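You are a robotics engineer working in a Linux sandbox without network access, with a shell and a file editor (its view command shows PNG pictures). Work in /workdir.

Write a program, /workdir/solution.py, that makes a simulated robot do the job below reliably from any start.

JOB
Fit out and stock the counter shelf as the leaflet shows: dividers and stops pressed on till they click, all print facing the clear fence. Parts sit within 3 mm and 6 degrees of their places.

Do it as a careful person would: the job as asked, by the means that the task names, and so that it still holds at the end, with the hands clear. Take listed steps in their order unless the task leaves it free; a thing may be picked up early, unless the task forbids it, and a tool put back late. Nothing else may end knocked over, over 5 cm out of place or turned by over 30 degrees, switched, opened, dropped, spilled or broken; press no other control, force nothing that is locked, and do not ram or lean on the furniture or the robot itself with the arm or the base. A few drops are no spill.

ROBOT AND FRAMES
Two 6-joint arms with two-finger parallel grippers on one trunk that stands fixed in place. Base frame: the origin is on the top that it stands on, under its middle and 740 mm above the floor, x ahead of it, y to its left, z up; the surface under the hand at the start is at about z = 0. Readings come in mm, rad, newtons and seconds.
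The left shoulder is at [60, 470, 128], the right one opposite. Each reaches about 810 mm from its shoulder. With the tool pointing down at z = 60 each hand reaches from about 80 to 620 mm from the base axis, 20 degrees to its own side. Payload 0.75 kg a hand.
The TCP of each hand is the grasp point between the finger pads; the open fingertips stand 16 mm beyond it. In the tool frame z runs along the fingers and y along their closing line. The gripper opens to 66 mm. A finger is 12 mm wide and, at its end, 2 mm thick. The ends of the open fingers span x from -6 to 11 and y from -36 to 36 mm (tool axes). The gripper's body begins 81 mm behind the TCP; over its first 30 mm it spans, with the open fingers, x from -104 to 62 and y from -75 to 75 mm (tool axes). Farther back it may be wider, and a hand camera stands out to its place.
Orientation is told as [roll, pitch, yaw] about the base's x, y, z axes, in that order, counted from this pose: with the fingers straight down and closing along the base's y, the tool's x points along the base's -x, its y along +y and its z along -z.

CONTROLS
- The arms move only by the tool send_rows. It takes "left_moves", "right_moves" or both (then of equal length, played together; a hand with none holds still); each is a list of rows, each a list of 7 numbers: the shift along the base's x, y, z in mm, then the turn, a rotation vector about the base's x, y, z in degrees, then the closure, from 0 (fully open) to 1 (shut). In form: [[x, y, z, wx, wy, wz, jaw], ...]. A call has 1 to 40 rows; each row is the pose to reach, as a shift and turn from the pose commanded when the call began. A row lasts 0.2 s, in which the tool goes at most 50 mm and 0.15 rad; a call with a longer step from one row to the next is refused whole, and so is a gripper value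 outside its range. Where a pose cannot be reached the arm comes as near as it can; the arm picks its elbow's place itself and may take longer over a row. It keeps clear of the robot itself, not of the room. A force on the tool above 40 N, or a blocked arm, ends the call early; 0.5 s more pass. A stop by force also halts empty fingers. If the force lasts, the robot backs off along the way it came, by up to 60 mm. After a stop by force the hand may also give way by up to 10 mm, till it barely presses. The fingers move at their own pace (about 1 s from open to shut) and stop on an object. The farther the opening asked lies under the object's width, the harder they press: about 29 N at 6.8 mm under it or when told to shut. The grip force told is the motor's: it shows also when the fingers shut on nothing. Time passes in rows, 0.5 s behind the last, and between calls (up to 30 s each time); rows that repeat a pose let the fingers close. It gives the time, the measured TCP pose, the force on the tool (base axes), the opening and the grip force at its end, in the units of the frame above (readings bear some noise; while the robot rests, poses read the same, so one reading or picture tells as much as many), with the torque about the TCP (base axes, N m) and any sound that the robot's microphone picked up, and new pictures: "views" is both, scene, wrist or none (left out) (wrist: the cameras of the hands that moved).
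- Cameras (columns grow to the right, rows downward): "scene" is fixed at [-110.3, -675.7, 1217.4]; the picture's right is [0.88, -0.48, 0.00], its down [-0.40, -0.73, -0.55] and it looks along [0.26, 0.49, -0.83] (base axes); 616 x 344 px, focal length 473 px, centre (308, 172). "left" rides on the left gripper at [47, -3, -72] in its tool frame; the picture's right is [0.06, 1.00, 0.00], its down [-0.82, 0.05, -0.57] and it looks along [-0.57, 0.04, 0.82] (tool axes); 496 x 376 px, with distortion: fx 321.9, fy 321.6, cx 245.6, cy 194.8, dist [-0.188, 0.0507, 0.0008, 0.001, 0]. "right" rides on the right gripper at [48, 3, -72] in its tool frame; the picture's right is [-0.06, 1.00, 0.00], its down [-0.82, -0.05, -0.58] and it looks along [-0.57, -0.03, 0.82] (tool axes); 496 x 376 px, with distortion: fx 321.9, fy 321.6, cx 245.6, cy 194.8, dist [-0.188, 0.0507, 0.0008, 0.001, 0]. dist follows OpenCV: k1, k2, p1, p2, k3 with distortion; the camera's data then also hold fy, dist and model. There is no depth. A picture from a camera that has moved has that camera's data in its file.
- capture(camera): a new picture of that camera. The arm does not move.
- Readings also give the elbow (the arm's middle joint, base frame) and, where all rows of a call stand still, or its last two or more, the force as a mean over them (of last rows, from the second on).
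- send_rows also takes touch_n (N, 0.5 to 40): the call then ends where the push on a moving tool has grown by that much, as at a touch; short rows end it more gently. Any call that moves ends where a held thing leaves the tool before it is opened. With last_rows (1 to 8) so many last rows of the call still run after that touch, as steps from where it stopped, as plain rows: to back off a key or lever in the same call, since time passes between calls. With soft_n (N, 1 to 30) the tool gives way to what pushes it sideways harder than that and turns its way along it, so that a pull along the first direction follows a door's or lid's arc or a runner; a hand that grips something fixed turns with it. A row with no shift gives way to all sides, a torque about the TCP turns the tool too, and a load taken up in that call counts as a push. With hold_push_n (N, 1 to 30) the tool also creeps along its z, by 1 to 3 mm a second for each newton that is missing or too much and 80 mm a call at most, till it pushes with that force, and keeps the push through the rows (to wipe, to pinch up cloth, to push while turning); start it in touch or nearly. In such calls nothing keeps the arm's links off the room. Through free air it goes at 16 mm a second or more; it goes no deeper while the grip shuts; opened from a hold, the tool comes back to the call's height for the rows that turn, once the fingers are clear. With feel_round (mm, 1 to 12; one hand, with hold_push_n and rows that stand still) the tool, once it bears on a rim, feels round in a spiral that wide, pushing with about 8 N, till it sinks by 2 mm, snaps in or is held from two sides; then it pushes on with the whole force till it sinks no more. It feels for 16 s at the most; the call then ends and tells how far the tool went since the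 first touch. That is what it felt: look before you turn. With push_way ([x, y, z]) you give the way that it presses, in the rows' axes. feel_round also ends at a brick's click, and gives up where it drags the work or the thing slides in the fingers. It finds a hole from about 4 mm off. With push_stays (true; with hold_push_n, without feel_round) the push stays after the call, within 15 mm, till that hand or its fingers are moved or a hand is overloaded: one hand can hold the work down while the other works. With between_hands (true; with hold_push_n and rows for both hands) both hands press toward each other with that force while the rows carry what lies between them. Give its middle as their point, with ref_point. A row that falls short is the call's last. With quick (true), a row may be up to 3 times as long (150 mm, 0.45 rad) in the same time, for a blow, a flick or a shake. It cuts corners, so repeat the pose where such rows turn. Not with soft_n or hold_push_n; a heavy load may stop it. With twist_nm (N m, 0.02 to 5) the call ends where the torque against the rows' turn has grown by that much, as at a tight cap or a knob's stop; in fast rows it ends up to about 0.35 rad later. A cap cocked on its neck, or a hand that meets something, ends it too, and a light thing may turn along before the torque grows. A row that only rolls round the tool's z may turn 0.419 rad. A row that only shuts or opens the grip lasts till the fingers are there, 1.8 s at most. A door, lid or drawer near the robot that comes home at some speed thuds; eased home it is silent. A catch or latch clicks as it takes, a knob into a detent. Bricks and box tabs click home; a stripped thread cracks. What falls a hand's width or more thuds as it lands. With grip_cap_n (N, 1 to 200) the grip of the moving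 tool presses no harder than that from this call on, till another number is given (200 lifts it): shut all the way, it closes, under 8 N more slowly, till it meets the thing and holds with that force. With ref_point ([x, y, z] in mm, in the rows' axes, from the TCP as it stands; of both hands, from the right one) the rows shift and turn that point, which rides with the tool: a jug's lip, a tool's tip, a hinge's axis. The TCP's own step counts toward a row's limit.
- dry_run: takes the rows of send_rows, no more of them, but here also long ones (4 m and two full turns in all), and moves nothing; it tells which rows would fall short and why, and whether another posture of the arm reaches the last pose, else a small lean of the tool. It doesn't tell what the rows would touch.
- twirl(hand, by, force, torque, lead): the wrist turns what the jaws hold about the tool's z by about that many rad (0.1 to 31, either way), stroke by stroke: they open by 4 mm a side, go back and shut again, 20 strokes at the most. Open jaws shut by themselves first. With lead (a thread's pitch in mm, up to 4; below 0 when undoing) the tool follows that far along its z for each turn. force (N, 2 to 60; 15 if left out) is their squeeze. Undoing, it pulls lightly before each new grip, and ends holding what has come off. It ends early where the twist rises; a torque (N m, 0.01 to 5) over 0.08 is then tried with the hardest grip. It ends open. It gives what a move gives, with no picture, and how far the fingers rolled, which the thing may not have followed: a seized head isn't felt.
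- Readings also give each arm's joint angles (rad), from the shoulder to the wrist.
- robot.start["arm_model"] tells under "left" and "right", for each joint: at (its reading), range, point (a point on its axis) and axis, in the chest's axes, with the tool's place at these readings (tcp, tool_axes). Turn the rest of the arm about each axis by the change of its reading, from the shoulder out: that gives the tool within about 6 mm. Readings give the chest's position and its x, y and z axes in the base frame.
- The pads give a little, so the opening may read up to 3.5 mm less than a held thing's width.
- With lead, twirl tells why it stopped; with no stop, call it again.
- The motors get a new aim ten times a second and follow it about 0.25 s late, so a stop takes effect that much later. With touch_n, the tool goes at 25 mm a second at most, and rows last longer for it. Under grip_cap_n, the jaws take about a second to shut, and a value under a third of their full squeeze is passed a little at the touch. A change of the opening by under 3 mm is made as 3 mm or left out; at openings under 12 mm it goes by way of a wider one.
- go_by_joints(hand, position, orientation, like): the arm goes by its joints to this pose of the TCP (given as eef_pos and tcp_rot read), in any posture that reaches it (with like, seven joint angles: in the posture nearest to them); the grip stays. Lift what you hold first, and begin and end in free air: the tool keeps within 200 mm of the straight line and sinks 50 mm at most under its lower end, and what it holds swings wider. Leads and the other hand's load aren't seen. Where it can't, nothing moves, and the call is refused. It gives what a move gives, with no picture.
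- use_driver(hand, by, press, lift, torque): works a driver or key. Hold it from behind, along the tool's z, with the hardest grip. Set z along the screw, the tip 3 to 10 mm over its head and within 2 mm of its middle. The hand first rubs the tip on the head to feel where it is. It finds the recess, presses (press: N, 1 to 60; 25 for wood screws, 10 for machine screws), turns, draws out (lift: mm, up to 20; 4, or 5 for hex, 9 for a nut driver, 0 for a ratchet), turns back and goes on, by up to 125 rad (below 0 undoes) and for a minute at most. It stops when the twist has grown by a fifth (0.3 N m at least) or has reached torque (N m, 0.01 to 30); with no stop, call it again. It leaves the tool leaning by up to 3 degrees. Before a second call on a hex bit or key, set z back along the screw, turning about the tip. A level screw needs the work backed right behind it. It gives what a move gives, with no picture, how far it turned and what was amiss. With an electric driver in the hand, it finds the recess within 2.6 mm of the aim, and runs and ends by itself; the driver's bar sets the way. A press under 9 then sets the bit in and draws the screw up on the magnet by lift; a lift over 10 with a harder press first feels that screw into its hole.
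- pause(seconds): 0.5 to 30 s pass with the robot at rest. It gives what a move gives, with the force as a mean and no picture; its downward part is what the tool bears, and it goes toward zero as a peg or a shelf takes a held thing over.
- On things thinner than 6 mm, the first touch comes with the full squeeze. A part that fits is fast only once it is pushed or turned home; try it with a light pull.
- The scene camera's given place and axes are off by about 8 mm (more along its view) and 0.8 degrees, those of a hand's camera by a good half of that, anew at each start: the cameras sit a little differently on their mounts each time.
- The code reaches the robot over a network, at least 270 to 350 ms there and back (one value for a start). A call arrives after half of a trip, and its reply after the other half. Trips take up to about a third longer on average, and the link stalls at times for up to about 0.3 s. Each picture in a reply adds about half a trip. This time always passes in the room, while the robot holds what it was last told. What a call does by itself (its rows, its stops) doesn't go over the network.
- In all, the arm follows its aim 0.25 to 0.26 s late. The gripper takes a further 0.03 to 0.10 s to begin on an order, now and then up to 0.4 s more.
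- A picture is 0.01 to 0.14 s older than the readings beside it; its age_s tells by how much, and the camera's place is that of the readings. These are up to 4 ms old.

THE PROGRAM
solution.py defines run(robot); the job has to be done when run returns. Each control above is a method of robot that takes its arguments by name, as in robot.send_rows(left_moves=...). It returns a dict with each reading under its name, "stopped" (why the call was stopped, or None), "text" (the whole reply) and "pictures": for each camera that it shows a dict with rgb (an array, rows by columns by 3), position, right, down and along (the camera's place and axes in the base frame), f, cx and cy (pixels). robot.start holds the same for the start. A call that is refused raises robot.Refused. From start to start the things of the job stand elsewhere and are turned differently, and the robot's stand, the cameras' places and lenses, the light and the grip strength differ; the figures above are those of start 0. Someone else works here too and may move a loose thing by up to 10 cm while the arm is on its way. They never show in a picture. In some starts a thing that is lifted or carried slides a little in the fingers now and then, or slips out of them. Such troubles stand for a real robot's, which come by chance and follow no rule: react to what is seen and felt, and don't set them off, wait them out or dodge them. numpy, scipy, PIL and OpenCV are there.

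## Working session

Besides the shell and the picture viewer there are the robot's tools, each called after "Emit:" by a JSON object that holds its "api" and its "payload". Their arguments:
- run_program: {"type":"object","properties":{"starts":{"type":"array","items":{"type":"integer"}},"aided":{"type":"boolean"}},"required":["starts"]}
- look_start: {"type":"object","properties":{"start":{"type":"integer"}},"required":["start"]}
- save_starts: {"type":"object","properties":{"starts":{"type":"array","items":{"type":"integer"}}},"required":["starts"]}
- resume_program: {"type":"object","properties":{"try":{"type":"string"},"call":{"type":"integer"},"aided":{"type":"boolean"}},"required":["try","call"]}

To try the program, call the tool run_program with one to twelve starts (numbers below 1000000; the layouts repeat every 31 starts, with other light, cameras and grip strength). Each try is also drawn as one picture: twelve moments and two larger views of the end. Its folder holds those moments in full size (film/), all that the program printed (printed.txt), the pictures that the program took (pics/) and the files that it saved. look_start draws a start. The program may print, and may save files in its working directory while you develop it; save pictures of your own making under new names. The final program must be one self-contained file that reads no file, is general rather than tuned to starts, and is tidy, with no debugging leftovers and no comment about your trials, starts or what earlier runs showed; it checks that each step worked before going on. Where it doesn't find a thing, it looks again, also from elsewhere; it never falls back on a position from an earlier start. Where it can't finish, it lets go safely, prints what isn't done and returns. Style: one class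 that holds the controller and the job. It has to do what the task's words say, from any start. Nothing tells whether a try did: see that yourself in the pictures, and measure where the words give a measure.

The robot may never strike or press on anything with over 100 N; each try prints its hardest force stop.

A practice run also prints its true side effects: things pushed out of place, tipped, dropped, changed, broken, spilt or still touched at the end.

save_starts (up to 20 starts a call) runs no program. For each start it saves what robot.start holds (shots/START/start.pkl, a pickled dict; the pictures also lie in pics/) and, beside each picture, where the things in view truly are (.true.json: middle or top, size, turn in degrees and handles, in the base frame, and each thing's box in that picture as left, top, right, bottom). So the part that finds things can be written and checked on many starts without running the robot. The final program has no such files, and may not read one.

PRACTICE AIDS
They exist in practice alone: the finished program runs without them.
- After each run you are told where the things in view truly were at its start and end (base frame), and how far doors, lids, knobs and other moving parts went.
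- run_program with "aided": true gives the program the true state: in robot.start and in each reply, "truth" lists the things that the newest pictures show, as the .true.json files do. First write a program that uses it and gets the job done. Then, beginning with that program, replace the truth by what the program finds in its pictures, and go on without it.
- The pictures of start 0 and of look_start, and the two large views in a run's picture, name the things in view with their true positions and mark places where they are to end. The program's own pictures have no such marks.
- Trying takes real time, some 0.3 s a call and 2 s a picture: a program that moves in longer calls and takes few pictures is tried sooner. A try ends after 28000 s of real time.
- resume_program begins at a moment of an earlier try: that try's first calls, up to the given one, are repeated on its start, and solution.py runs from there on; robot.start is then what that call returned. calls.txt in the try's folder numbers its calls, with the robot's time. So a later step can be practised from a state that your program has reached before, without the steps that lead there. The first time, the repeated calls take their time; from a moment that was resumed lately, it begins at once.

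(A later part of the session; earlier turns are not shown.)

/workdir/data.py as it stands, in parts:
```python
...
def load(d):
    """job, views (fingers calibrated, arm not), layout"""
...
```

```bash
cd /workdir && sed -n 244,260p src/f_job.py; cat src/e_control.py
```

```text
                break
            last, gone = gone, (self.pose_of(hand) - start)[:3, 3] @ unit(way)
            force += .4 * (5 - (gone - last))
            if gone > norm(way) - 5 or force > 33:
                break
        self.shelf.pose = shift(*gone * unit(way)) @ self.shelf.pose
        self.let_go(hand, UP * RISE)
        self.expect(self.capture(hand), self.shelf)

    def look_at_load(self, hand, views):
        """Corrects the pose of what the hand holds by these views, the first of which is its own."""
        thing = hand.held
        require(self.grips(hand), f'the {thing.kind} has left the fingers')
        for scale, tries in ((.25, 4), (1, 12), (3, 40))[len(views) > 1:]:
            if self.refit(views, thing, IN_HAND * (scale, 1, scale, 1, scale, 1), tries):
                break
        hand.grasp = held_grasp(hand.grasp, thing.pose)


# ---------------------------------------------------------------- the controller and the job

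class ShelfFitter:
    def __init__(self, robot):
        self.robot, self.hands, self.clicked, self.popped, self.unslid = robot, [], False, False, []
        for name in HANDS:
            model = make_arm(robot.start['arm_model'][name], np.array(robot.start['chest position']))
            self.hands.append(Record(name=name, model=model, arm=model, errors=np.zeros(12), jaw=0.0,
                                     lead=np.zeros(6), held=None, grasp=None))
        self.read(robot.start)
        for hand in self.hands:
            hand.aim, hand.sight = hand.q.copy(), make_view(robot.start['pictures'][hand.name])
            hand.camera = inverse(self.pose_of(hand)) @ hand.sight.pose
        self.body = TRUNK + [solid(shift(*hand.model.points[1][:2]), (-a, -a, 0), (a, a, top))
                             for hand in self.hands for a, top in ((72, 12), (48, 165))]
        self.fixtures, self.views = self.body + UNSEEN_TABLE, []
        self.permitted, self.attempt, self.setbacks = {}, None, []
        self.shelf, self.holder = make_thing('shelf'), make_thing('holder')
        self.things = [self.shelf, self.holder,
                       *[make_thing(kind, self.holder, T) for kind, T in RACKED.items()],
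                       *[make_thing(kind) for kind in (*PACK_SIZES, *CLICKING) for _ in PLACES[kind]]]

    # ------------------------------------------------------------ where things are

    def other(self, hand):
        return self.hands[hand is self.hands[0]]

    def pose_of(self, item):
        """The pose of a hand's tool or of a thing."""
        if item is None:
            return np.eye(4)
        return forward(item.arm, item.q)[0] if hasattr(item, 'arm') else self.pose_of(item.base) @ item.pose

    def put(self, thing, T, base):
        thing.base, thing.pose = base, rigid(inverse(self.pose_of(base)) @ T)

    def lose(self, thing):
        self.put(thing, self.pose_of(thing), None)
        thing.lost, thing.home, thing.searches, thing.trail = True, False, 0, [thing.pose, *thing.trail[:1]]

    def shape_of(self, thing):
        """The thing's shape with all that it carries."""
        shape = SHAPES[thing.kind]
        for part in self.things:
            if part.base is thing:
                shape = joined(shape, SHAPES[part.kind], part.pose)
        return shape

    def solids(self, *but):
        """The fixtures and all things whose place is known, but for these and what they carry."""
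        unknown = [*but, *[thing for thing in self.things if thing.lost]]
        return self.fixtures + [box for thing in self.things
                                if not any(item is thing or item is thing.base for item in unknown)
                                for box in solids_of(thing.kind, self.pose_of(thing))]

    def solids_of_arm(self, hand):
        return arm_solids(hand.arm, hand.q, hand.opening)

    def floor(self):
        """The height that a travelling hand keeps: above all things whose place is unknown."""
        return max([FLOOR] + [self.shape_of(thing).high[2] + 12 for thing in self.things if thing.lost])

    # ------------------------------------------------------------ moving

    def read(self, reply):
        self.reply = reply
        self.clicked |= 'snap' in str(reply.get('heard'))
        self.popped |= 'pop' in str(reply.get('heard'))
        for hand in self.hands:
            R = Rotation.from_euler('xyz', reply[f'{hand.name}_tcp_rot']).as_matrix()
            q = np.array(reply[f'{hand.name}_joint angles'])[JOINTS]
            T, J, _ = forward(hand.model, q)
            error = difference(pose(R, reply[f'{hand.name}_eef_pos']) @ DOWN, T) * POSE_WEIGHTS
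            J = J * POSE_WEIGHTS[:, None]
            hand.q = q + np.linalg.solve(J.T @ J + 25 * np.eye(6), J.T @ error)
            hand.opening = reply[f'{hand.name}_opening']
            hand.force = np.array(reply[f'{hand.name}_contact_force'])

    def send(self, hand, aims, **options):
        """Commands these joint angles in turn. False if the arm was stopped."""
        aims = [np.r_[min(aim[0], WIDEST_SWING + .003), aim[1:]] for aim in aims]
        aims = [q for a, b in zip([hand.aim, *aims], aims) for q in spaced(hand.model, [a, b], 46)]
        for first in range(0, len(aims), 40):
            rows = rows_to(hand.model, hand.aim, aims[first:first + 40], hand.jaw)
            self.read(self.robot.send_rows(**{f'{hand.name}_moves': rows}, **options))
            hand.aim = aims[first + len(rows) - 1]
            if self.reply['stopped'] or ('out of reach' in self.reply['text'] and np.abs(hand.aim - hand.q).max() > .1):
                hand.aim = hand.q.copy()
                return False
        return True

    def permits(self, hand, q):
        """Whether the robot lets the arm come down into this posture, with a little to spare."""
        way = [raised(hand.arm, q, height, pull) for height, pull in ((60, -30), (30, 3), (14, 3), (-3, 3))]
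        if any(waypoint is None for waypoint in way):
            return False
        key = hand.name, *q.round(2)
        if key not in self.permitted:
            rows = rows_to(hand.model, hand.aim, [*spaced(hand.model, [hand.q, way[0]], 90), *way[1:]], hand.jaw)
            short = self.robot.dry_run(**{f'{hand.name}_moves': rows})['text'].split('(')[0]
            self.permitted[key] = not any(f' {len(rows) - back}' in short for back in range(3))
        return self.permitted[key]

    def follow(self, hand, waypoints, pace=40.0, **options):
        """Leads the joints along the waypoints, pace mm a row, with each aim ahead by the joint's dead band."""
        start, lead, aims = hand.q, hand.lead, []
        hand.aim, path = start + lead, spaced(hand.model, [start, *waypoints], pace)
        for before, q in zip([start, *path], path):
            lead = np.clip(lead + 8 * (q - before), -DEAD_BAND, DEAD_BAND)
            aims.append(q + lead)
        done = self.send(hand, aims + aims[-1:], **options)
        slack = np.clip(hand.aim - hand.q, -.8 * DEAD_BAND, .8 * DEAD_BAND)
        stuck = (np.abs(hand.q - start) < .002) & (np.abs(path - start).max() < .3)
        hand.lead = np.where(stuck, slack, lead) if done else np.zeros(6)
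        return done

    def glide(self, hand, goal, pace=12.0, **options):
        """Takes the tool to the goal in a straight line."""
        line = straight_line(hand.arm, hand.q, goal)
        return line is not None and self.follow(hand, line, pace, **options)

    def settle(self, hand, goal, point=TIP, within=FINE):
        """Trims the joints till the point, given in the tool's frame, lies at its goal. The wrist does most."""
        for _ in range(8):
            error = difference(goal @ shift(*point), self.pose_of(hand) @ shift(*point)) / within
            if np.abs(error).max() < 1:
                return True
            J = jacobian_at(hand.arm, hand.q, point) / np.array(within)[:, None]
            step = np.linalg.solve(J.T @ J + np.diag(1 / TRIM ** 2), J.T @ error)
            against = (step * hand.lead < 0) & (np.abs(step) < .35 * DEAD_BAND)
            step = np.linalg.solve(J.T @ J + np.diag(1 / TRIM ** 2 + 1e9 * against), J.T @ error)
            if not self.follow(hand, [hand.q + step], 12) or norm(hand.force) > 14:
                return False
        return False

    def relax(self, hand):
        """Ends the push of a hand that bears on something."""
        self.send(hand, [hand.q + hand.lead])

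    def set_opening(self, hand, opening, **options):
        if abs(hand.jaw - (1 - opening / FULL_OPENING)) > .005:
            hand.jaw = float(1 - opening / FULL_OPENING)
            self.send(hand, [hand.aim] * 2, **options)

    def travel(self, hand, goal):
        """Takes the hand round all obstacles to the goal, a pose or joint angles."""
        q = goal if goal.ndim == 1 else natural_joints(hand.arm, goal)
        solids = self.solids(hand) + self.solids_of_arm(self.other(hand))
        route = None if q is None else find_route(hand.arm, hand_solids(hand), hand.q, q, solids, self.floor())
        return route is not None and self.follow(hand, route)

    def park(self, hand):
        T = tool_pose((330, SIDE[hand.name] * 520, 330), 0)
        return norm(self.pose_of(hand)[:3, 3] - T[:3, 3]) < 40 or self.travel(hand, T)

    # ------------------------------------------------------------ looking

    def capture(self, hand):
        view = make_view(self.robot.capture(camera=hand.name)['pictures'][hand.name])
        view.hand, view.q, view.others = hand, hand.q.copy(), self.solids_of_arm(self.other(hand))
        view.pose = self.pose_of(hand) @ hand.camera
        view.covered = finger_cover(view, self.pose_of(hand), hand.opening)
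        return view

    def find_fingers(self, hand):
        """Measures where the open fingers stand before the hand's camera."""
        view, T = self.capture(hand), self.pose_of(hand)
        hand.sight.covered, view.covered = view.covered, np.zeros_like(view.covered)
        fit = best_fit([view], finger_edges(hand.opening), T, T, (6, 6, 8, .006, .006, .006), 12, WIDE)
        if fit.score > .7:
            hand.camera = inverse(fit.pose) @ T @ hand.camera
            hand.arm = corrected_arm(hand, hand.errors)
        return fit.score > .7

    def look_from(self, hand, poses):
        """A view from the first of these tool poses that the hand gets to, or None."""
        for T in poses:
            if self.travel(hand, T):
                return self.capture(hand)
        return None

    def look_at(self, target, worth):
        """A view of the target by an empty hand, from where a picture would have the greatest worth; or None."""
        options = []
        for hand in self.hands:
            if hand.held is None:
                busy = self.solids_of_arm(self.other(hand)) if self.other(hand).held else []
                solids, gripper = np.array(self.solids() + busy), gripper_solids(FULL_OPENING)
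                for azimuth, (elevation, distance) in OUTLOOKS:
                    q = natural_joints(hand.arm, looking_pose(hand, target, distance, azimuth, elevation))
                    room = None if q is None else arm_room(hand.arm, gripper, q, solids)
                    if room and room.gap > 35 and room.height > self.floor() - 10:
                        view = Record(**{**vars(hand.sight), 'pose': room.pose @ hand.camera, 'others': busy})
                        options.append((worth(view), hand, q))
        for value, hand, q in sorted(options, key=lambda option: -option[0])[:8]:
            if self.other(hand).held is None:
                self.park(self.other(hand))
            if value > 0 and self.travel(hand, q):
                self.set_opening(hand, FULL_OPENING)
                return self.capture(hand)
        return None

    def refit(self, views, thing, spread, tries=8):
        """Corrects the thing's pose by the views. False if they don't show it near there."""
        T, shape = self.pose_of(thing), self.shape_of(thing)
        held = any(thing.base is hand for hand in self.hands)
        level = shift(*apply(T, SHAPES[thing.kind].middle)) @ about('z', heading(T))
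        frame = self.pose_of(thing.base) @ shift(*TIP) if held else level
        guesses = [T] if thing.print_known else [T, *look_alikes(thing.kind, T)]
        fit = max((best_fit(views, shape, guess, frame, spread, tries, WIDE, self.solids(thing)) for guess in guesses),
                  key=lambda fit: fit.score)
        seen = fit.score > LEAST_SCORE and fit.count > 15
        if seen:
            self.put(thing, fit.pose, thing.base)
        return seen

    def register(self, view, thing):
        """Corrects the view's pose by a thing. False if it doesn't show the thing."""
        T = self.pose_of(thing)
        fit = best_fit([view], self.shape_of(thing), T, view.pose, 1.5 * TRUE_VIEW, 6, WIDE, self.solids(thing))
        seen = fit.score > LEAST_SCORE and fit.count > (100 if thing is self.shelf else 40)
        if seen:
            view.pose = T @ inverse(fit.pose) @ view.pose
        return seen

    def sweep(self, hand, stations):
        """Views of the table from stations given as radius and azimuth about the shoulder, and the hand's roll."""
        views, side = [], SIDE[hand.name]
        for radius, azimuth, roll in stations:
            place = apply(on_table(*hand.model.points[1][:2], -side * azimuth), (radius, 0, 305))
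            views.append(self.look_from(hand, [tool_pose(place, -side * (azimuth + roll))]))
        self.park(hand)
        return [view for view in views if view]

    # ------------------------------------------------------------ taking stock

    def survey(self):
        """Calibrates the hands and looks over the table."""
        for hand in self.hands:
            self.park(hand)
        for hand in self.hands:
            for yaw in (0, -60, 60):
                if self.travel(hand, tool_pose((300, SIDE[hand.name] * 400, 320), yaw * SIDE[hand.name])):
                    if self.find_fingers(hand):
                        break
            views = self.sweep(hand, SURVEY)
            hand.table = table_tint(views)
            self.views += views
        if not self.calibrate():
            self.survey_again()
            require(self.calibrate(), 'the shelf was not found')
        self.fixtures = self.body + find_leaflets(self.views)
        self.find_lost(self.views)
        if any(thing.lost for thing in self.things):
            self.survey_again()
            self.find_lost(self.views)

    def survey_again(self):
        for hand in self.hands:
            self.park(self.other(hand))
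            self.views += self.sweep(hand, SECOND_SURVEY)

    def calibrate(self):
        """Finds the shelf and, from how the cameras see it, the errors of both arms."""
        shape, trials = SHAPES['shelf'], []
        for _, place in likely_places('shelf', self.views, 1):
            for view, way in itertools.product(best_views(self.views, shape, place, [], 3), EITHER_WAY):
                trials.append((best_fit([view], shape, place @ way, view.pose, ROUGH_VIEW, 10, WIDE).score, place @ way))
        if not trials or max(score for score, _ in trials) < .55:
            return False
        shelf = max(trials, key=lambda trial: trial[0])[1]
        for hand in self.hands:
            middle = shelf[:3, 3] + UP * DECK
            x, y, _ = middle - hand.model.points[1]
            for azimuth, elevation, distance in SHELF_VIEWS:
                azimuth = np.degrees(np.arctan2(y, x)) - SIDE[hand.name] * azimuth
                view = self.look_from(hand, [looking_pose(hand, middle, distance + more, azimuth, elevation - more / 8)
                                             for more in (0, 60, 130, 200)])
                self.views += [view] if view else []
            self.park(hand)
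        sightings = {}
        for count, tries, spread in ((3, 12, ROUGH_VIEW), (6, 5, ROUGH_VIEW / 3), (14, 1, ROUGH_VIEW / 6)):
            for hand in self.hands:
                for view in best_views([v for v in self.views if v.hand is hand], shape, shelf, [], count):
                    if id(view) not in sightings:
                        fit = best_fit([view], shape, shelf, view.pose, spread, tries, WIDE[2 * (tries == 1):])
                        fit = fit_shape([view], shape, fit.pose, fit.pose, FREE, (3, 2))
                        if fit.score > .55 and fit.count > 300:
                            sightings[id(view)] = make_sighting(view, fit)
            if not sightings:
                return False
            errors, shelf, _ = fit_errors(self.hands, list(sightings.values()), shelf)
            for hand, own in zip(self.hands, errors):
                hand.errors, hand.arm = own, corrected_arm(hand, own)
            for view in self.views:
                view.pose = forward(view.hand.arm, view.q)[0] @ view.hand.camera
        self.shelf.pose, self.shelf.lost = shelf, False
        return all(sum(s.hand is hand for s in sightings.values()) >= 3 for hand in self.hands)

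    def accept(self, thing, T):
        """Gives a lost thing this pose if a close look bears that out."""
        thing.pose, thing.lost, thing.print_known = T, False, thing.kind not in PRINTED
        thing.lost = not self.inspect(thing)
        return not thing.lost

    def find_lost(self, views):
        """Places the lost things where the views suggest them on the table."""
        for kind in SEARCHES:
            alike = [thing for thing in self.things if thing.kind == kind]
            lost = [thing for thing in alike if thing.lost]
            for fit in search(kind, self.shape_of(lost[0]), views, 2 * len(alike) + 1, self.solids()) if lost else []:
                taken = kind in PLACES and clearance(solids_of(kind, fit.pose), self.solids()) < -4
                if lost and fit.score > .25 and not taken and self.accept(lost[-1], fit.pose):
                    lost.pop()

    def view_of(self, thing, earlier=()):
        """A close view of the thing, from elsewhere than the earlier ones; or None."""
        T, shape, blockers = self.pose_of(thing), self.shape_of(thing), self.solids(thing)
        return self.look_at(apply(T, shape.middle), lambda view: view_worth(view, shape, T, blockers) * apart(view, earlier))

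    def inspect(self, thing):
        """Takes a close look at the thing. False if it isn't there."""
        view = self.view_of(thing)
        return view is not None and self.refit([view], thing, spread_at(thing.kind, self.pose_of(thing)))

    def views_round(self, spot):
        """Three views from above that together show most of what lies round the spot."""
        (cells, odds), views = cells_round(spot, 36), []
        cells, shown, solids = cells + 15 * UP, np.zeros(len(cells)), self.solids()

        def showing(view):
            return in_sight(view, cells) & ~hidden(view.pose[:3, 3], cells, solids + view.others)

        def worth(view):
            steep = -view.pose[2, 2] / norm(view.pose[:3, 3] - spot) ** .5
            return showing(view) @ (odds * .6 ** shown) * apart(view, views) * steep

        while len(views) < 3 and (view := self.look_at(spot, worth)):
            self.shelf.lost or self.register(view, self.shelf)
            views.append(view)
            shown += showing(view)
        return views

    def search_again(self, thing):
        """Looks for a lost thing: round where it was last, then farther along and off its way, and all over the table."""
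        thing.searches += 1
        if not thing.trail or thing.searches % 4 == 3:
            for hand in self.hands:
                self.park(hand)
            return self.find_lost([view for hand in self.hands if hand.held is None
                                   for view in self.sweep(hand, SURVEY + SECOND_SURVEY)])
        last, first = [apply(T, SHAPES[thing.kind].middle) * (1, 1, 0) for T in (thing.trail[0], thing.trail[-1])]
        back = min(1, 30 / (1 + norm(first - last))) if thing.searches == 1 else CHANCE.random()
        spot = last + back * (first - last) + CHANCE.normal(size=3) * (40, 40, 0) * (thing.searches - 1) ** .5
        views = self.views_round(spot)
        known = [(SHAPES[other.kind], self.pose_of(other), self.solids(other)) for other in self.things
                 if not other.lost and not getattr(other.base, 'lost', False)]
        fits = hunt(thing.kind, self.shape_of(thing), views, spot, known, self.solids()) if views else []
        guesses = [fit for fit in fits[:2] if fit.score > (.2 if SHAPES[thing.kind].colour else .5)]
        if thing.kind in PANELS:
            slots = self.holder.pose @ RACKED[thing.kind], self.shelf.pose @ PLACES[thing.kind][0]
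            guesses += [Record(pose=shift(z=4) @ T, score=.5) for T in slots if norm(T[:3, 3] - last) < 90]
        return any(self.accept(thing, nearest_alike(thing.kind, guess.pose, thing.trail[0]))
                   for guess in sorted(guesses, key=lambda guess: -guess.score))

    def read_print(self, thing):
        """Looks at the thing's faces till it is sure of its front and its top, and turns its pose to suit."""
        kind, T, blockers, views = thing.kind, self.pose_of(thing), self.solids(thing), []

        def worth(view):
            way = view.pose[:3, 3] - apply(T, SHAPES[kind].middle)
            shown = len(face_points(view, kind, T, np.sign(way @ T[:3, 1]), blockers))
            return shown * abs(way @ T[:3, 1]) * apart(view, views) / norm(way) ** 1.5

        for least_front, least_upright in ((.4, .1), (.4, .1), (.3, .05), (.1, 0)):
            views.append(self.look_at(apply(T, SHAPES[kind].high * (0, 0, .6)), worth))
            require(views[-1], f'the faces of the {kind} cannot be seen')
            self.expect(views[-1], thing)
            T = self.pose_of(thing)
            front = print_evidence(views, kind, T, blockers)
            upright = upright_evidence(views, kind, T, blockers) if kind in PACK_SIZES else 1
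            if abs(front) > least_front and abs(upright) >= least_upright:
                self.put(thing, spun(kind, spun(kind, T, 'z', 180 * (front < 0)), 'y', 180 * (upright < -.05)), thing.base)
                thing.print_known = True
                return
        raise RuntimeError(f'the print on the {kind} cannot be made out')

    def expect(self, view, thing):
        """Corrects the pose of a thing that stands on the table, or of what it stands in; else that is lost."""
        whole = thing.base if thing.base is self.holder or thing.home else thing
        spread = PANEL_EDGE_ON if whole.kind in PANELS else spread_at(whole.kind, self.pose_of(whole))
        if not self.refit([view], whole, spread):
            self.lose(whole)
        require(not whole.lost, f'the {whole.kind} is not where it was')
```

```bash
cd /workdir && head -70 runs/051_start129/say.txt | cut -c1-260; ls runs/051_start129 | head -60
```

```text
survey() #0 t0 r0
  refit holder v35r 0.70/691 [ 1.5  1.1 -3.6] [-0.6  0.  -0.2] 
  refit divider v36l 0.87/239 [-2.   1.2  1.9] [-0.3 -0.2 -0.1] 
  refit divider v37l 0.82/240 [-1.3  2.3 -1.2] [ 0.  -0.2 -0.2] 
  refit divider v38l 0.74/272 [-2.2  1.6 -1.9] [ 0.3 -0.3 -0.1] 
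  refit divider v39r 0.75/242 [0.2 0.1 2.4] [-0.2 -0.3 -0.4] 
  refit stop v40r 0.85/160 [ 0.3  0.6 -0.7] [-0.4 -0.1 -0.1] 
  refit stop v41l 0.73/157 [-0.8 -0.   1. ] [-0.   0.   0.5] 
  refit stop v42l 0.75/153 [-0.4  0.5  0.9] [ 0.2  0.3 -0.2] 
  refit green v43r 0.91/204 [ 1.4 -0.5  0.5] [ 0.6 -0.1 -0.1] 
  refit blue v44r 0.93/186 [ 1.2 -1.  -0.4] [-0.3 -0.3  0.2]  alt[0.93, 0.63]
  refit red v45r 0.87/189 [ 0.6 -0.3 -0.5] [ 0.7 -0.2 -0.1]  alt[0.87, 0.58]
== stop #100
plan(stop) -> way(8.0 leftg(x0 c0.0) > rightg(x0 c0.0) meet)
pick_up(left stop g(x0 c0.0)) #110 t241 r221
  refit stop v46l 0.77/96 [-1.5  1.2 -0.8] [ 0.3 -0.4 -0.9] 
  refit stop v47l 0.72/101 [-0.3  0.   0.6] [-0.6  0.3  0.1] 
hand_over(left ?) #121 t268 r228
  refit stop v48l 0.80/83 [-0.2  0.2  1.4] [ 1.  -0.1 -0.1] 
  refit stop v49r 0.54/131 [ 3.4 -5.3  4. ] [ 0.9  0.  -0.5] 
  refit stop v50r 0.56/125 [-0.8 -0.2 -1.6] [-0.2 -0.9 -1.4] 
  TROUBLE the fingers missed the stop
recover() #132 t286 r240
== stop #132
plan(stop) -> way(8.0 leftg(x0 c0.0) > rightg(x0 c0.0) meet)
hand_over(left ?) #132 t286 r241
  refit stop v51l 0.80/83 [-0.   0.1  0. ] [0.5 0.1 0. ] 
  refit stop v52r 0.69/85 [ 0.3 -5.3  2.2] [-0.2 -1.  -1.6] 
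  refit stop v53r 0.55/122 [ 1.7  0.3 -0.6] [-0.2 -1.8 -1.7] 
  TROUBLE the fingers missed the stop
recover() #144 t307 r250
== stop #144
plan(stop) -> way(8.0 leftg(x0 c0.0) > rightg(x0 c0.0) meet)
hand_over(left ?) #144 t307 r251
  refit stop v54l 0.77/83 [0.  0.2 0.2] [ 0.6  0.1 -0.2] 
  refit stop v55r 0.66/119 [ 4.2 -3.3  1. ] [-0.5  0.8  0.9] 
  refit stop v56r 0.58/145 [-0.1  0.  -0.3] [-0.4  0.9  0.4] 
  TROUBLE the fingers missed the stop
recover() #155 t327 r260
== stop #155
plan(stop) -> way(8.0 leftg(x0 c0.0) > rightg(x0 c0.0) meet)
hand_over(left ?) #155 t327 r261
  refit stop v57l 0.80/83 [ 0.  -0.1 -0.3] [-0.1  0.2 -0. ] 
  refit stop v58r 0.59/144 [ 3.9 -2.9  1.3] [-0.7  1.1  1. ] 
  refit stop v59r 0.63/118 [-1.1 -1.8  1. ] [ 0.1 -1.4 -1.1] 
  TROUBLE the fingers missed the stop
recover() #168 t348 r271
== stop #168
plan(stop) -> way(8.0 leftg(x0 c0.0) > rightg(x0 c0.0) meet)
hand_over(left ?) #168 t348 r271
  refit stop v60l 0.80/83 [-0.  -0.  -0.1] [ 0.3  0.2 -0. ] 
  refit stop v61r 0.65/143 [ 3.1 -2.3  0.5] [-1.3  0.2  0.2] 
  refit stop v62r 0.63/116 [-1.  -2.8  1.6] [ 0.3 -1.4 -0.9] 
  TROUBLE the fingers missed the stop
recover() #179 t368 r280
== stop #179
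plan(stop) -> way(8.0 leftg(x0 c0.0) > rightg(x0 c0.0) meet)
hand_over(left ?) #179 t368 r281
  refit stop v63l 0.82/83 [-0.  0. -0.] [-0.3  0.2 -0. ] 
  refit stop v64r 0.53/131 [ 3.3 -5.1  3. ] [-0.3 -1.4 -0.9] 
  refit stop v65r 0.55/128 [-0.2  0.  -0.2] [-0.5 -1.2 -1.1] 
  TROUBLE the fingers missed the stop
recover() #192 t391 r293
== stop #192
plan(stop) -> way(8.0 leftg(x0 c0.0) > rightg(x0 c0.0) meet)
hand_over(left ?) #192 t391 r294
  refit stop v66l 0.80/83 [0.  0.  0.1] [ 0.   0.1 -0.1] 
  refit stop v67r 0.64/118 [ 3.8 -2.7  0.8] [-0.5  0.2  1.1] 
  refit stop v68r 0.56/118 [ 0.1 -0.2 -0.9] [0.9 0.4 1.1] 
  TROUBLE the fingers missed the stop
calls.txt
film
film.png
log.pkl
pics
printed.txt
say.txt
solution.py
state100.pkl
state132.pkl
state144.pkl
state155.pkl
state168.pkl
state179.pkl
state192.pkl
state203.pkl
state214.pkl
state227.pkl
state242.pkl
state253.pkl
v35.jpg
v36.jpg
v37.jpg
v38.jpg
v39.jpg
v40.jpg
v41.jpg
v42.jpg
v43.jpg
v44.jpg
v45.jpg
v46.jpg
v47.jpg
v48.jpg
v49.jpg
v50.jpg
v51.jpg
v52.jpg
v53.jpg
v54.jpg
v55.jpg
v56.jpg
v57.jpg
v58.jpg
v59.jpg
v60.jpg
v61.jpg
v62.jpg
v63.jpg
v64.jpg
v65.jpg
v66.jpg
v67.jpg
v68.jpg
v69.jpg
v70.jpg
v71.jpg
v72.jpg
v73.jpg
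v74.jpg
```

```bash
cd /workdir && cat mont.py | head -30; python3 mont.py v/a.jpg 3 1.0 0 runs/051_start129/v48.jpg runs/051_start129/v49.jpg runs/051_start129/v50.jpg runs/051_start129/v52.jpg runs/051_start129/v53.jpg runs/051_start129/v56.jpg; sed -n 118,135p runs/051_start129/calls.txt | cut -c1-250; cat dev/*.py | head -220
```

```text
import sys,cv2,numpy as np,glob
def mont(files,dst,cols=3,s=1,rot=False,crop=None):
    ims=[]
    for f in files:
        im=cv2.imread(f) if isinstance(f,str) else f
        if crop: im=im[crop[1]:crop[3],crop[0]:crop[2]]
        if rot: im=np.ascontiguousarray(im[::-1,::-1])
        im=cv2.resize(im,None,fx=s,fy=s,interpolation=cv2.INTER_CUBIC if s>=1 else cv2.INTER_AREA)
        if isinstance(f,str): cv2.putText(im,'/'.join(f.split('/')[-3::2])[:-4],(2,12),0,.45,(0,255,255),1)
        ims.append(im)
    H=max(i.shape[0] for i in ims);W=max(i.shape[1] for i in ims)
    rows=(len(ims)+cols-1)//cols
    o=np.zeros((rows*H,cols*W,3),np.uint8)
    for k,im in enumerate(ims): o[k//cols*H:k//cols*H+im.shape[0],k%cols*W:k%cols*W+im.shape[1]]=im
    cv2.imwrite(dst,o)
if __name__=='__main__':
    a=sys.argv
    mont(a[5:],a[1],int(a[2]),float(a[3]),a[4]=='r')
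118 262.7 s send_rows
119 264.4 s send_rows
120 265.6 s send_rows
121 267.8 s send_rows
122 271.4 s send_rows
123 271.7 s capture
124 273.8 s send_rows
125 277.5 s send_rows
126 277.8 s capture
127 279.7 s send_rows
128 280.0 s capture
129 282.4 s send_rows
130 283.9 s send_rows
131 285.0 s send_rows
132 286.4 s send_rows
133 291.1 s send_rows
134 292.5 s send_rows
135 292.8 s capture
def run(robot):
    rec=Rec(robot); j=ShelfFitter(rec)
    try:
        say(j.survey())
        L=layout(rec.calls); G=j.shelf.pose@inverse(true_pose([t for t in L if t['name']=='counter shelf'][0]))
        j.things+=[make_thing(KIND[t['name']],G@true_pose(t)) for t in L if t['name'] in KIND and t['name']!='counter shelf']
        j.G=G; say(G,[t.kind for t in j.things],len(rec.calls)); save_state(j)
        try: say(len(open('/workdir/build.py').read()))
        except Exception as e: say('read',e)
    finally: rec.save()
# dev only: test harness that opens the fingers in mid-carry, to exercise the recovery
DROPS=dict(stop=0,divider=0,fence=0,green=0,blue=0,red=0,header=0)
_instrument=instrument
def instrument(j,rec,stop_at=None):
    _instrument(j,rec); rng=np.random.default_rng(int(abs(j.hands[0].camera[0,3])*1e4)%9999+SEED); left=dict(DROPS); trv=j.travel
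    def travel(hand,goal):
        th=hand.held
        if not th or left[th.kind]<=0 or rng.random()>1.8: return trv(hand,goal)
        left[th.kind]-=1; real=rec.r.send_rows; key=f'{hand.name}_moves'
        def fake(**kw):
            rows=[list(r) for r in kw[key]]; k=int(rng.integers(min(DROP_FROM,len(rows)-1),max(2,min(len(rows),DROP_TO)))); jaw=float(max(0,1-(hand.opening+14)/66))
            if th.kind in TIPPED:
                ax=j.pose_of(hand)[:3,0]*(1,1,0); ax=ax/norm(ax)*rng.choice([-1,1]); r0=rows[k]; R0=turn(np.radians(r0[3:6]))
                rows=rows[:k+1]+[[*r0[:3],*map(float,np.degrees(turn_vector(turn(R0@ax*np.radians(a))@R0))),1.0] for a in (7,14,21,28,35,35,35,35,35,35,35)]; k+=8
            rows=rows[:k+4]
            for r in rows[k:]: r[6]=jaw
            rows+=[rows[-1][:6]+[1.0]]*3
            r=dict(real(**{**kw,key:rows})); r['stopped']='test drop'; say('   DROP',th.kind,'row',k,'of',len(kw[key]),r.get('heard'),r[f'{hand.name}_opening'],[(t['centre'],t['yaw'],t['tilt']) for t in true_things(r) if KIND.get(t['name'])==th.kind]); return r
        rec.send_rows=lambda **kw:(lambda r:(rec.calls.append(('send_rows',kw,r)),r)[1])(fake(**kw))
        try: return trv(hand,goal)
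        finally: del rec.send_rows
    j.travel=travel
TIPPED=('red','blue'); SEED=3; DROP_FROM=2; DROP_TO=5
def run(robot):
    rec=Rec(robot); j=ShelfFitter(rec); out=[]
    try:
        t=time.time(); say(j.survey(),time.time()-t,j.shelf.pose[:3,3],heading(j.shelf.pose))
        j.fixtures=j.fixtures+UNSEEN_TABLE[:1]
        L,R=j.left,j.right
        for op in (66,14):
          j.set_opening(L,op); j.send(L,[L.aim]*4)
          for yaw in (0,-45,-90,-135,-180,90):
            say(j.travel(L,tool_pose((330,110,230),yaw)))
            if op==66 and yaw==0: say(j.travel(R,looking_pose(R,(330,110,315),290,88,5)))
            v=j.capture(R); v.hand=None; out.append((v,j.tool(L),op))
        for yaw in (0,-90):
            say(j.travel(L,tool_pose((330,120,300),-90,-85)@about('z',yaw)))
            v=j.capture(R); v.hand=None; out.append((v,j.tool(L),op))
    finally: rec.save(); pickle.dump(out,open('grip.pkl','wb'))
import pickle, time
np.set_printoptions(precision=1,suppress=True,linewidth=200)
class Rec:
    """records all calls and replies"""
    def __init__(s,robot):
        s.r=robot; s.start=robot.start; s.Refused=robot.Refused; s.calls=[('start',{},robot.start)]; s.truth={}; s.npic=0
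    def __getattr__(s,name):
        f=getattr(s.r,name)
        def g(**kw):
            r=f(**kw); s.calls.append((name,kw,r)); s.npic+=len(r.get('pictures') or {}); return r
        return g
    def save(s): pickle.dump(s.calls,open('log.pkl','wb'))
def true_things(r):
    t=r.get('truth') or []
    return t if isinstance(t,list) else t['things']
LOGF=[None]
def say(*a):
    if LOGF[0] is None: LOGF[0]=open('say.txt','w')
    print(*a,file=LOGF[0],flush=True)
def save_state(j,name='state.pkl'):
    for v in j.views: v.slopes=v.tints=None
    pickle.dump({k:v for k,v in vars(j).items() if k not in('robot','reply')},open(name,'wb'))
def load_state(path,robot):
    j=ShelfFitter.__new__(ShelfFitter); vars(j).update(pickle.load(open(path,'rb'))); j.robot=robot; j.read(robot.start); return j
KIND={'counter shelf':'shelf','front fence':'fence','header board':'header','dish bar pack':'green','freshener pack':'blue','rose soap pack':'red','lane divider':'divider','back stop':'stop','panel holder':'holder'}
def true_pose(t):
    k=KIND.get(t['name']); c=t['centre']
    if k=='stop': return shift(*c)@about('z',t['yaw'])@about('x',t['tilt'])@shift(z=-21)
    return shift(c[0],c[1],t['foot_top_z'][0])@about('z',t['yaw']+(90 if k=='divider' else 0))
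def layout(C):
    out=[]
    for n,k,r in C:
        for t in true_things(r):
            if not any(o['name']==t['name'] and norm(np.array(o['centre'])-t['centre'])<5 for o in out): out.append(t)
    return out
def shot(view,name): cv2.imwrite(name+'.png',view.rgb[...,::-1])
import traceback, os, functools
def fmt(a):
    if isinstance(a,Record):
        if hasattr(a,'arm'): return a.name
        if hasattr(a,'kind'): return a.kind
        if hasattr(a,'rgb'): return f'view{getattr(a,"n","")}'
        if hasattr(a,'tips'): return f'g(x{a.tips[0]:.0f} c{a.cost:.1f})'
        if hasattr(a,'first'): return f'way({a.cost:.1f} '+' > '.join(h.hand.name+fmt(h.grasp) for h in (a.first,a.last) if h)+(' meet' if a.last and a.last.hand is not a.first.hand else '')+(' spot'+fmt(a.spot) if a.spot is not None else '')+')'
        return '?'
    if isinstance(a,np.ndarray): return str(a[:3,3].round().astype(int)) if a.shape==(4,4) else ''
    if callable(a) or isinstance(a,(list,tuple)): return ''
    return str(a)
def instrument(j,rec,stop_at=None):
    depth=[0]; t0=time.time()
    def truth_of(th):
        T=true_things(rec.calls[-1][2]); S=[t for t in T if t['name']=='counter shelf']; P=[t for t in T if KIND.get(t['name'])==th.kind]
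        if not S or not P: return ''
        c=apply(j.pose_of(th),SHAPES[th.kind].middle); t=min(P,key=lambda t:norm(c-t['centre']))
        return f'true {apply(inverse(true_pose(S[0])),t["centre"])} yaw {(t["yaw"]-S[0]["yaw"]+180)%360-180:.0f} tilt {t.get("tilt")}'
    def wrap(name,before=True):
        f=getattr(j,name)
        def g(*a,**k):
            if before: say('  '*depth[0]+f'{name}('+' '.join(map(fmt,a))+f') #{len(rec.calls)-1+rec.base} t{j.reply["t"]:.0f} r{time.time()-t0:.0f}')
            depth[0]+=1
            try: r=f(*a,**k)
            except RuntimeError as e:
                if not hasattr(e,'told'): e.told=1; say('  '*depth[0]+'TROUBLE',e)
                raise
            finally: depth[0]-=1
            x=''
            if name=='register': x=f' {last[0].score:.2f}/{last[0].count}'
            if name=='sits_right': x=f' {(inverse(j.shelf.pose)@j.pose_of(a[0])-a[1])[:3,3]} '+truth_of(a[0])
            if not before or (r is not None): say('  '*depth[0]+f'{name}('+('' if before else ' '.join(map(fmt,a)))+') -> '+fmt(r)+x)
            return r
        setattr(j,name,g)
    for n in ('survey','pick_up','hand_over','set_down','slide_shelf','insert','recover','search_again','read_print','review','put_down'): wrap(n)
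    for n in ('plan','enter','push_home','sits_right','register'): wrap(n,False)
    cap=j.capture
    def capture(hand):
        v=cap(hand); v.n=rec.npic; v.truth=true_things(rec.calls[-1][2]); return v
    j.capture=capture
    last=[None]; bf=best_fit
    allf=[]
    def best_fit_(*a,**k): last[0]=bf(*a,**k); allf.append(last[0]); return last[0]
    globals()['best_fit']=best_fit_
    rf=j.refit
    def refit(views,thing,spread,tries=8):
        view=views[0]; T=j.pose_of(thing); shape=j.shape_of(thing); bl=j.solids(thing); del allf[:]; r=rf(views,thing,spread,tries); f=max(allf,key=lambda f:f.score); alt=' alt'+str([round(float(x.score),2) for x in allf]) if allf[1:] else ''; d=difference(f.pose@shift(*shape.middle),T@shift(*shape.middle))
        if VERBOSE or not r: say('  '*depth[0]+f'refit {thing.kind} v{view.n}{view.hand.name[0]} {f.score:.2f}/{f.count}',d[:3],np.degrees(d[3:]),alt+('' if r else 'FAILED'))
        im=view.__dict__.setdefault('im',view.rgb[...,::-1].copy())
        for p in project(view,apply(f.pose,shape.points[visible_samples(view,shape,f.pose,bl)]))[0]: cv2.circle(im,tuple(np.round(p).astype(int).tolist()),0,(0,255,255) if r else (0,0,255),-1)
        cv2.imwrite(f'v{view.n}.jpg',im,[1,92]); return r
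    j.refit=refit
    snd=j.send
    def send(hand,aims,**o):
        r=snd(hand,aims,**o); x=j.reply
        if not r or x.get('heard'): say('  '*depth[0]+'send',hand.name,r,x['stopped'],x.get('heard'),hand.force,'OOR' if 'out of reach' in x['text'] else '',f'#{len(rec.calls)-1+rec.base}')
        return r
    j.send=send
    ms=j.measure
    def measure(hand,w):
        dump(j,f'm{rec.npic+1}.pkl',rec) if KEEP else 0
        ms(hand,w); th=hand.held; rel=inverse(j.shelf.pose)@j.pose_of(th); s=''
        s=truth_of(th)
        W=w; w=W[-1] if W else None
        for w in W:
            im=w.rgb[...,::-1].copy()
            for it in (th,j.shelf):
                sh=j.shape_of(it); Tt=j.pose_of(it)
                for p in project(w,apply(Tt,sh.points[visible_samples(w,sh,Tt,j.solids(it))]))[0]: cv2.circle(im,tuple(np.round(p).astype(int).tolist()),0,(0,255,255),-1)
            cv2.imwrite(f'v{w.n}.jpg',im,[1,92])
        say('  '*depth[0]+'measure',fmt(w) if w else None,apply(rel,SHAPES[th.kind].middle),np.degrees(turn_vector(rel)),s)
    j.measure=measure
    lp=j.look_at_panel
    def look_at_panel(hand):
        lp(hand); th=hand.held
        if th.kind in PANELS: rel=inverse(j.shelf.pose)@j.pose_of(th); say('  '*depth[0]+'panel',apply(rel,SHAPES[th.kind].middle),f'tilt {np.degrees(np.arccos(rel[2,2])):.1f}',truth_of(th))
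    j.look_at_panel=look_at_panel
    for n in ('glide','press','settle'):
        def mk(n):
            f=getattr(j,n)
            def g(hand,*a,**k):
                n0=len(rec.calls); r=f(hand,*a,**k)
                if hand.held and VERBOSE:
                    rel=inverse(j.shelf.pose)@j.pose_of(hand.held); seat=min(PLACES[hand.held.kind],key=lambda s:abs(s[0,3]-rel[0,3])); d=rel[:3,3]-seat[:3,3]
                    if norm(d)<32: say('  '*depth[0]+n,a[1:] if n=='press' else len(rec.calls)-n0,d,f'yaw {(heading(rel)-heading(seat)+90)%180-90:.2f} F',hand.force)
                return r
            setattr(j,n,g)
        mk(n)
    hn=hunt
    def hunt_(kind,shape,views,spot,known,solids):
        t1=time.time(); name=f'hunt{views[0].n}.pkl'
        pickle.dump((kind,shape,[Record(**{**vars(v),'slopes':None,'tints':None,'im':None,'hand':Record(table=v.hand.table)}) for v in views],spot,known,solids),open(name,'wb'))
        fits=hn(kind,shape,views,spot,known,solids)
        say('  '*depth[0]+'hunt',name,kind,spot,f'{time.time()-t1:.0f}s',[(apply(f.pose,SHAPES[kind].middle).round().tolist(),int(np.degrees(np.arccos(min(1,f.pose[2,2])))),round(f.score,2),f.count) for f in fits[:3]],'TRUE',[(t['centre'],t['tilt']) for t in views[-1].truth if KIND.get(t['name'])==kind and norm((t['centre']-spot)[:2])<220])
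        return fits
    globals()['hunt']=hunt_
    adv=j.advance
    def advance(kind):
        n=len(rec.calls)-1+rec.base; say(f'== {kind} #{n}'); dump(j,f'state{n}.pkl',rec); return adv(kind)
    j.advance=advance
VERBOSE=True; KEEP=True
def dump(j,name,rec):
    if not os.path.exists('views.pkl'):
        for v in j.views: v.slopes=v.tints=None
        pickle.dump([{**vars(v),'hand':v.hand.name} for v in j.views],open('views.pkl','wb'))
    pickle.dump(({k:v for k,v in vars(j).items() if k not in('robot','reply','views') and not callable(v)},rec.npic),open(name,'wb'))
def restore(d,n,robot):
    j=ShelfFitter.__new__(ShelfFitter); st,npic=pickle.load(open(f'{d}/state{n}.pkl','rb')); vars(j).update({'permitted':{},'attempt':None,'setbacks':[],'unslid':[],'popped':False,**st}); j.robot=robot
    for t in j.things: vars(t).setdefault('trail',[]); vars(t).setdefault('searches',0)
    j.views=[Record(**{**v,'hand':j.hands[v['hand']=='right']}) for v in pickle.load(open(f'{d}/views.pkl','rb'))]
    if robot is not None: robot.base=n; robot.npic=npic; j.read(robot.start)
    return j
def run(robot):
    rec=Rec(robot); rec.base=0
    try:
        if RESUME: j=restore('/workdir/runs/'+RESUME[0],RESUME[1],rec); j.survey=lambda:None
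        else: j=ShelfFitter(rec)
        instrument(j,rec)
        if ONLY: STEPS[:]=[s for s in STEPS if s[0] in ONLY]
        j.work()
        say('END',{k:len(j.free_seats(k)) for k in PLACES if j.free_seats(k)},len(rec.calls),rec.npic,j.reply['t'],__import__('resource').getrusage(0).ru_maxrss//1024,'MB')
    except Exception: say(traceback.format_exc()); print("CRASH")
    finally: rec.save()
RESUME=None; ONLY=None
def run(robot):
    rec=Rec(robot); j=ShelfFitter(rec)
    for h in j.hands.values(): j.park(h)
    h=j.right; s=-1
    j.travel(h,tool_pose((200,-160,250),70)); S=forward(h.model,h.aim)[0]
    def dry(Ts):
        rows=[[*map(float,np.r_[d[:3],np.degrees(d[3:])]),0.0] for d in [difference(T,S) for T in Ts]]
        return rec.dry_run(**{h.name+'_moves':rows})
    P=lambda t,r,z: tool_pose((60+r*np.cos(np.radians(t)),s*(470-r*np.sin(np.radians(t))),z),-s*t)
    for t in (79,84,88,95,105,120,140):
```

View /workdir/v/a.jpg

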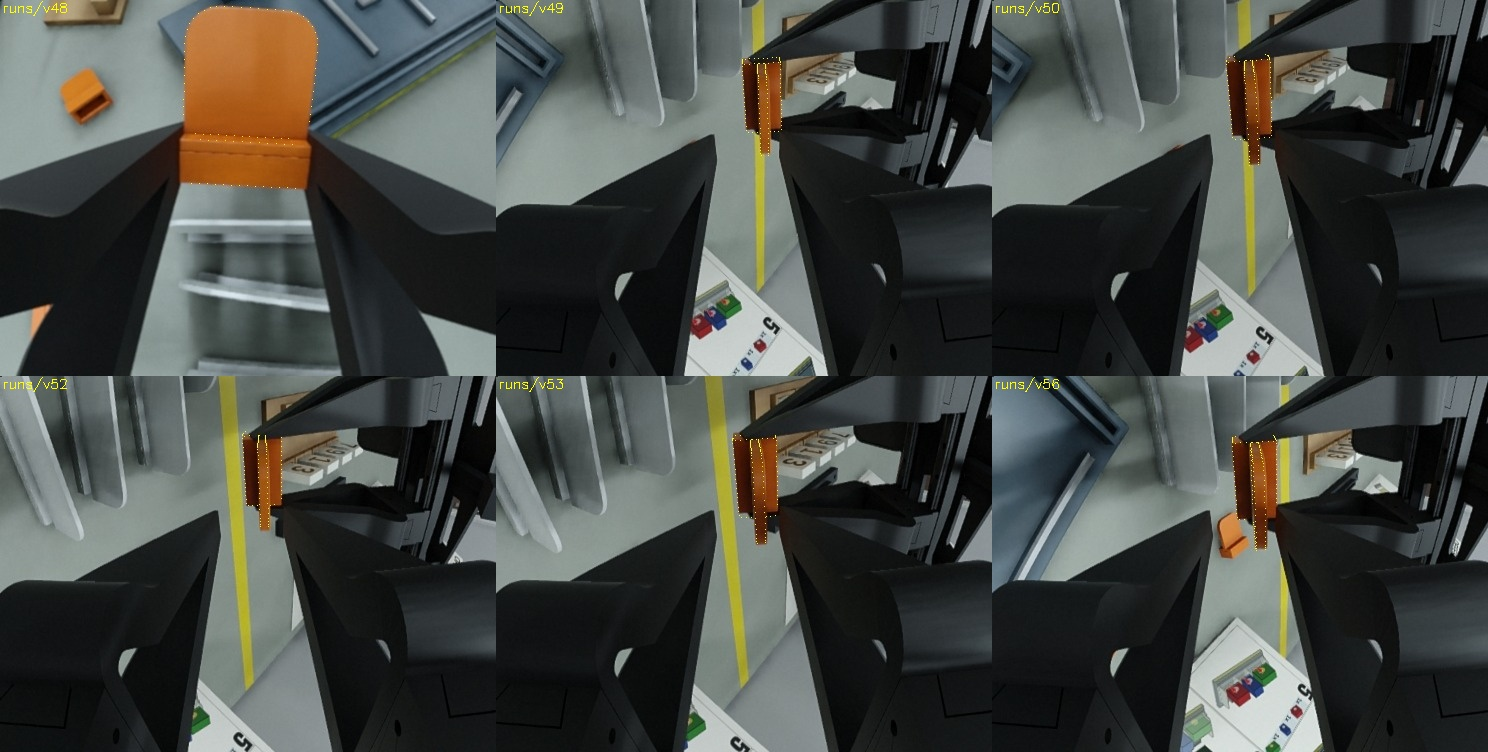

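```bash
cd /workdir && cat off.py; cat > t23.py <<'E'
import pickle,sys,numpy as np
C=pickle.load(open(f'runs/{sys.argv[1]}/log.pkl','rb'))
for n in range(int(sys.argv[2]),int(sys.argv[3])):
    name,kw,r=C[n]
    print(n,name,{k:(v if not isinstance(v,list) else (len(v),np.round(v[-1],2).tolist())) for k,v in kw.items()},r.get('stopped'),r.get('heard'),'L',r['left_opening'],r['left_grip_force'],r['left_contact_force'],'R',r['right_opening'],r['right_grip_force'],r['right_contact_force'],r['right_eef_pos'])
E
python3 t23.py 051_start129 121 146
```

```text
exec(open('data.py').read())
exec(open('dev/log.py').read()); RESUME=ONLY=None; exec(open('dev/main.py').read())
def calls(d): return pickle.load(open(f'runs/{d}/log.pkl','rb'))
def view_of(j,C,n,base=0):
    """the view with picture number n; j's readings are set to that moment"""
    k=base
    for name,kw,r in C[1:]:
        if name=='send_rows': j.read(r)
        if name=='capture':
            k+=1
            if k==n:
                j.robot=Replay(None); j.robot.next=r; v=ShelfFitter.capture(j,j.hands[kw['camera']=='right']); v.n=n; v.truth=true_things(r); return v
def crop(v,items,centre,r=45,s=6):
    im=cv2.resize(v.rgb[...,::-1],None,fx=s,fy=s,interpolation=cv2.INTER_CUBIC)
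    for sh,T,bl in items:
        for p in project(v,apply(T,sh.points[visible_samples(v,sh,T,bl)]))[0]: cv2.circle(im,tuple(np.round((p+.5)*s-.5).astype(int).tolist()),1,(0,255,255),-1)
    c=project(v,np.array(centre,float))[0]; x,y=np.clip(c-r,0,(496-2*r,376-2*r)).astype(int)
    return im[y*s:(y+2*r)*s,x*s:(x+2*r)*s]
class Dry:
    Refused=KeyError
    def dry_run(s,**k): return {'text':'ok'}
def at(d,n):
    j=restore('runs/'+d,n,None); j.robot=Dry(); return j
121 send_rows {'left_moves': (7, [3.07, -2.27, 51.98, -0.9, -1.23, 0.08, 1.0])} None None L 31.0 27.9 [-0.4, -0.3, -3.1] R 66.0 0.0 [-0.7, -1.3, -0.5] [336.7, -517.3, 317.9]
122 send_rows {'left_moves': (13, [-125.33, -176.14, 81.5, -44.51, 12.47, 28.14, 1.0])} None None L 31.0 27.8 [0.7, -0.3, 1.6] R 66.0 0.1 [-0.4, 0.5, -0.8] [336.9, -517.2, 318.3]Traceback (most recent call last):
  File "/workdir/t23.py", line 5, in <module>
    print(n,name,{k:(v if not isinstance(v,list) else (len(v),np.round(v[-1],2).tolist())) for k,v in kw.items()},r.get('stopped'),r.get('heard'),'L',r['left_opening'],r['left_grip_force'],r['left_contact_force'],'R',r['right_opening'],r['right_grip_force'],r['right_contact_force'],r['right_eef_pos'])
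                                                                                                                                                      ~^^^^^^^^^^^^^^^^
KeyError: 'left_opening'
```

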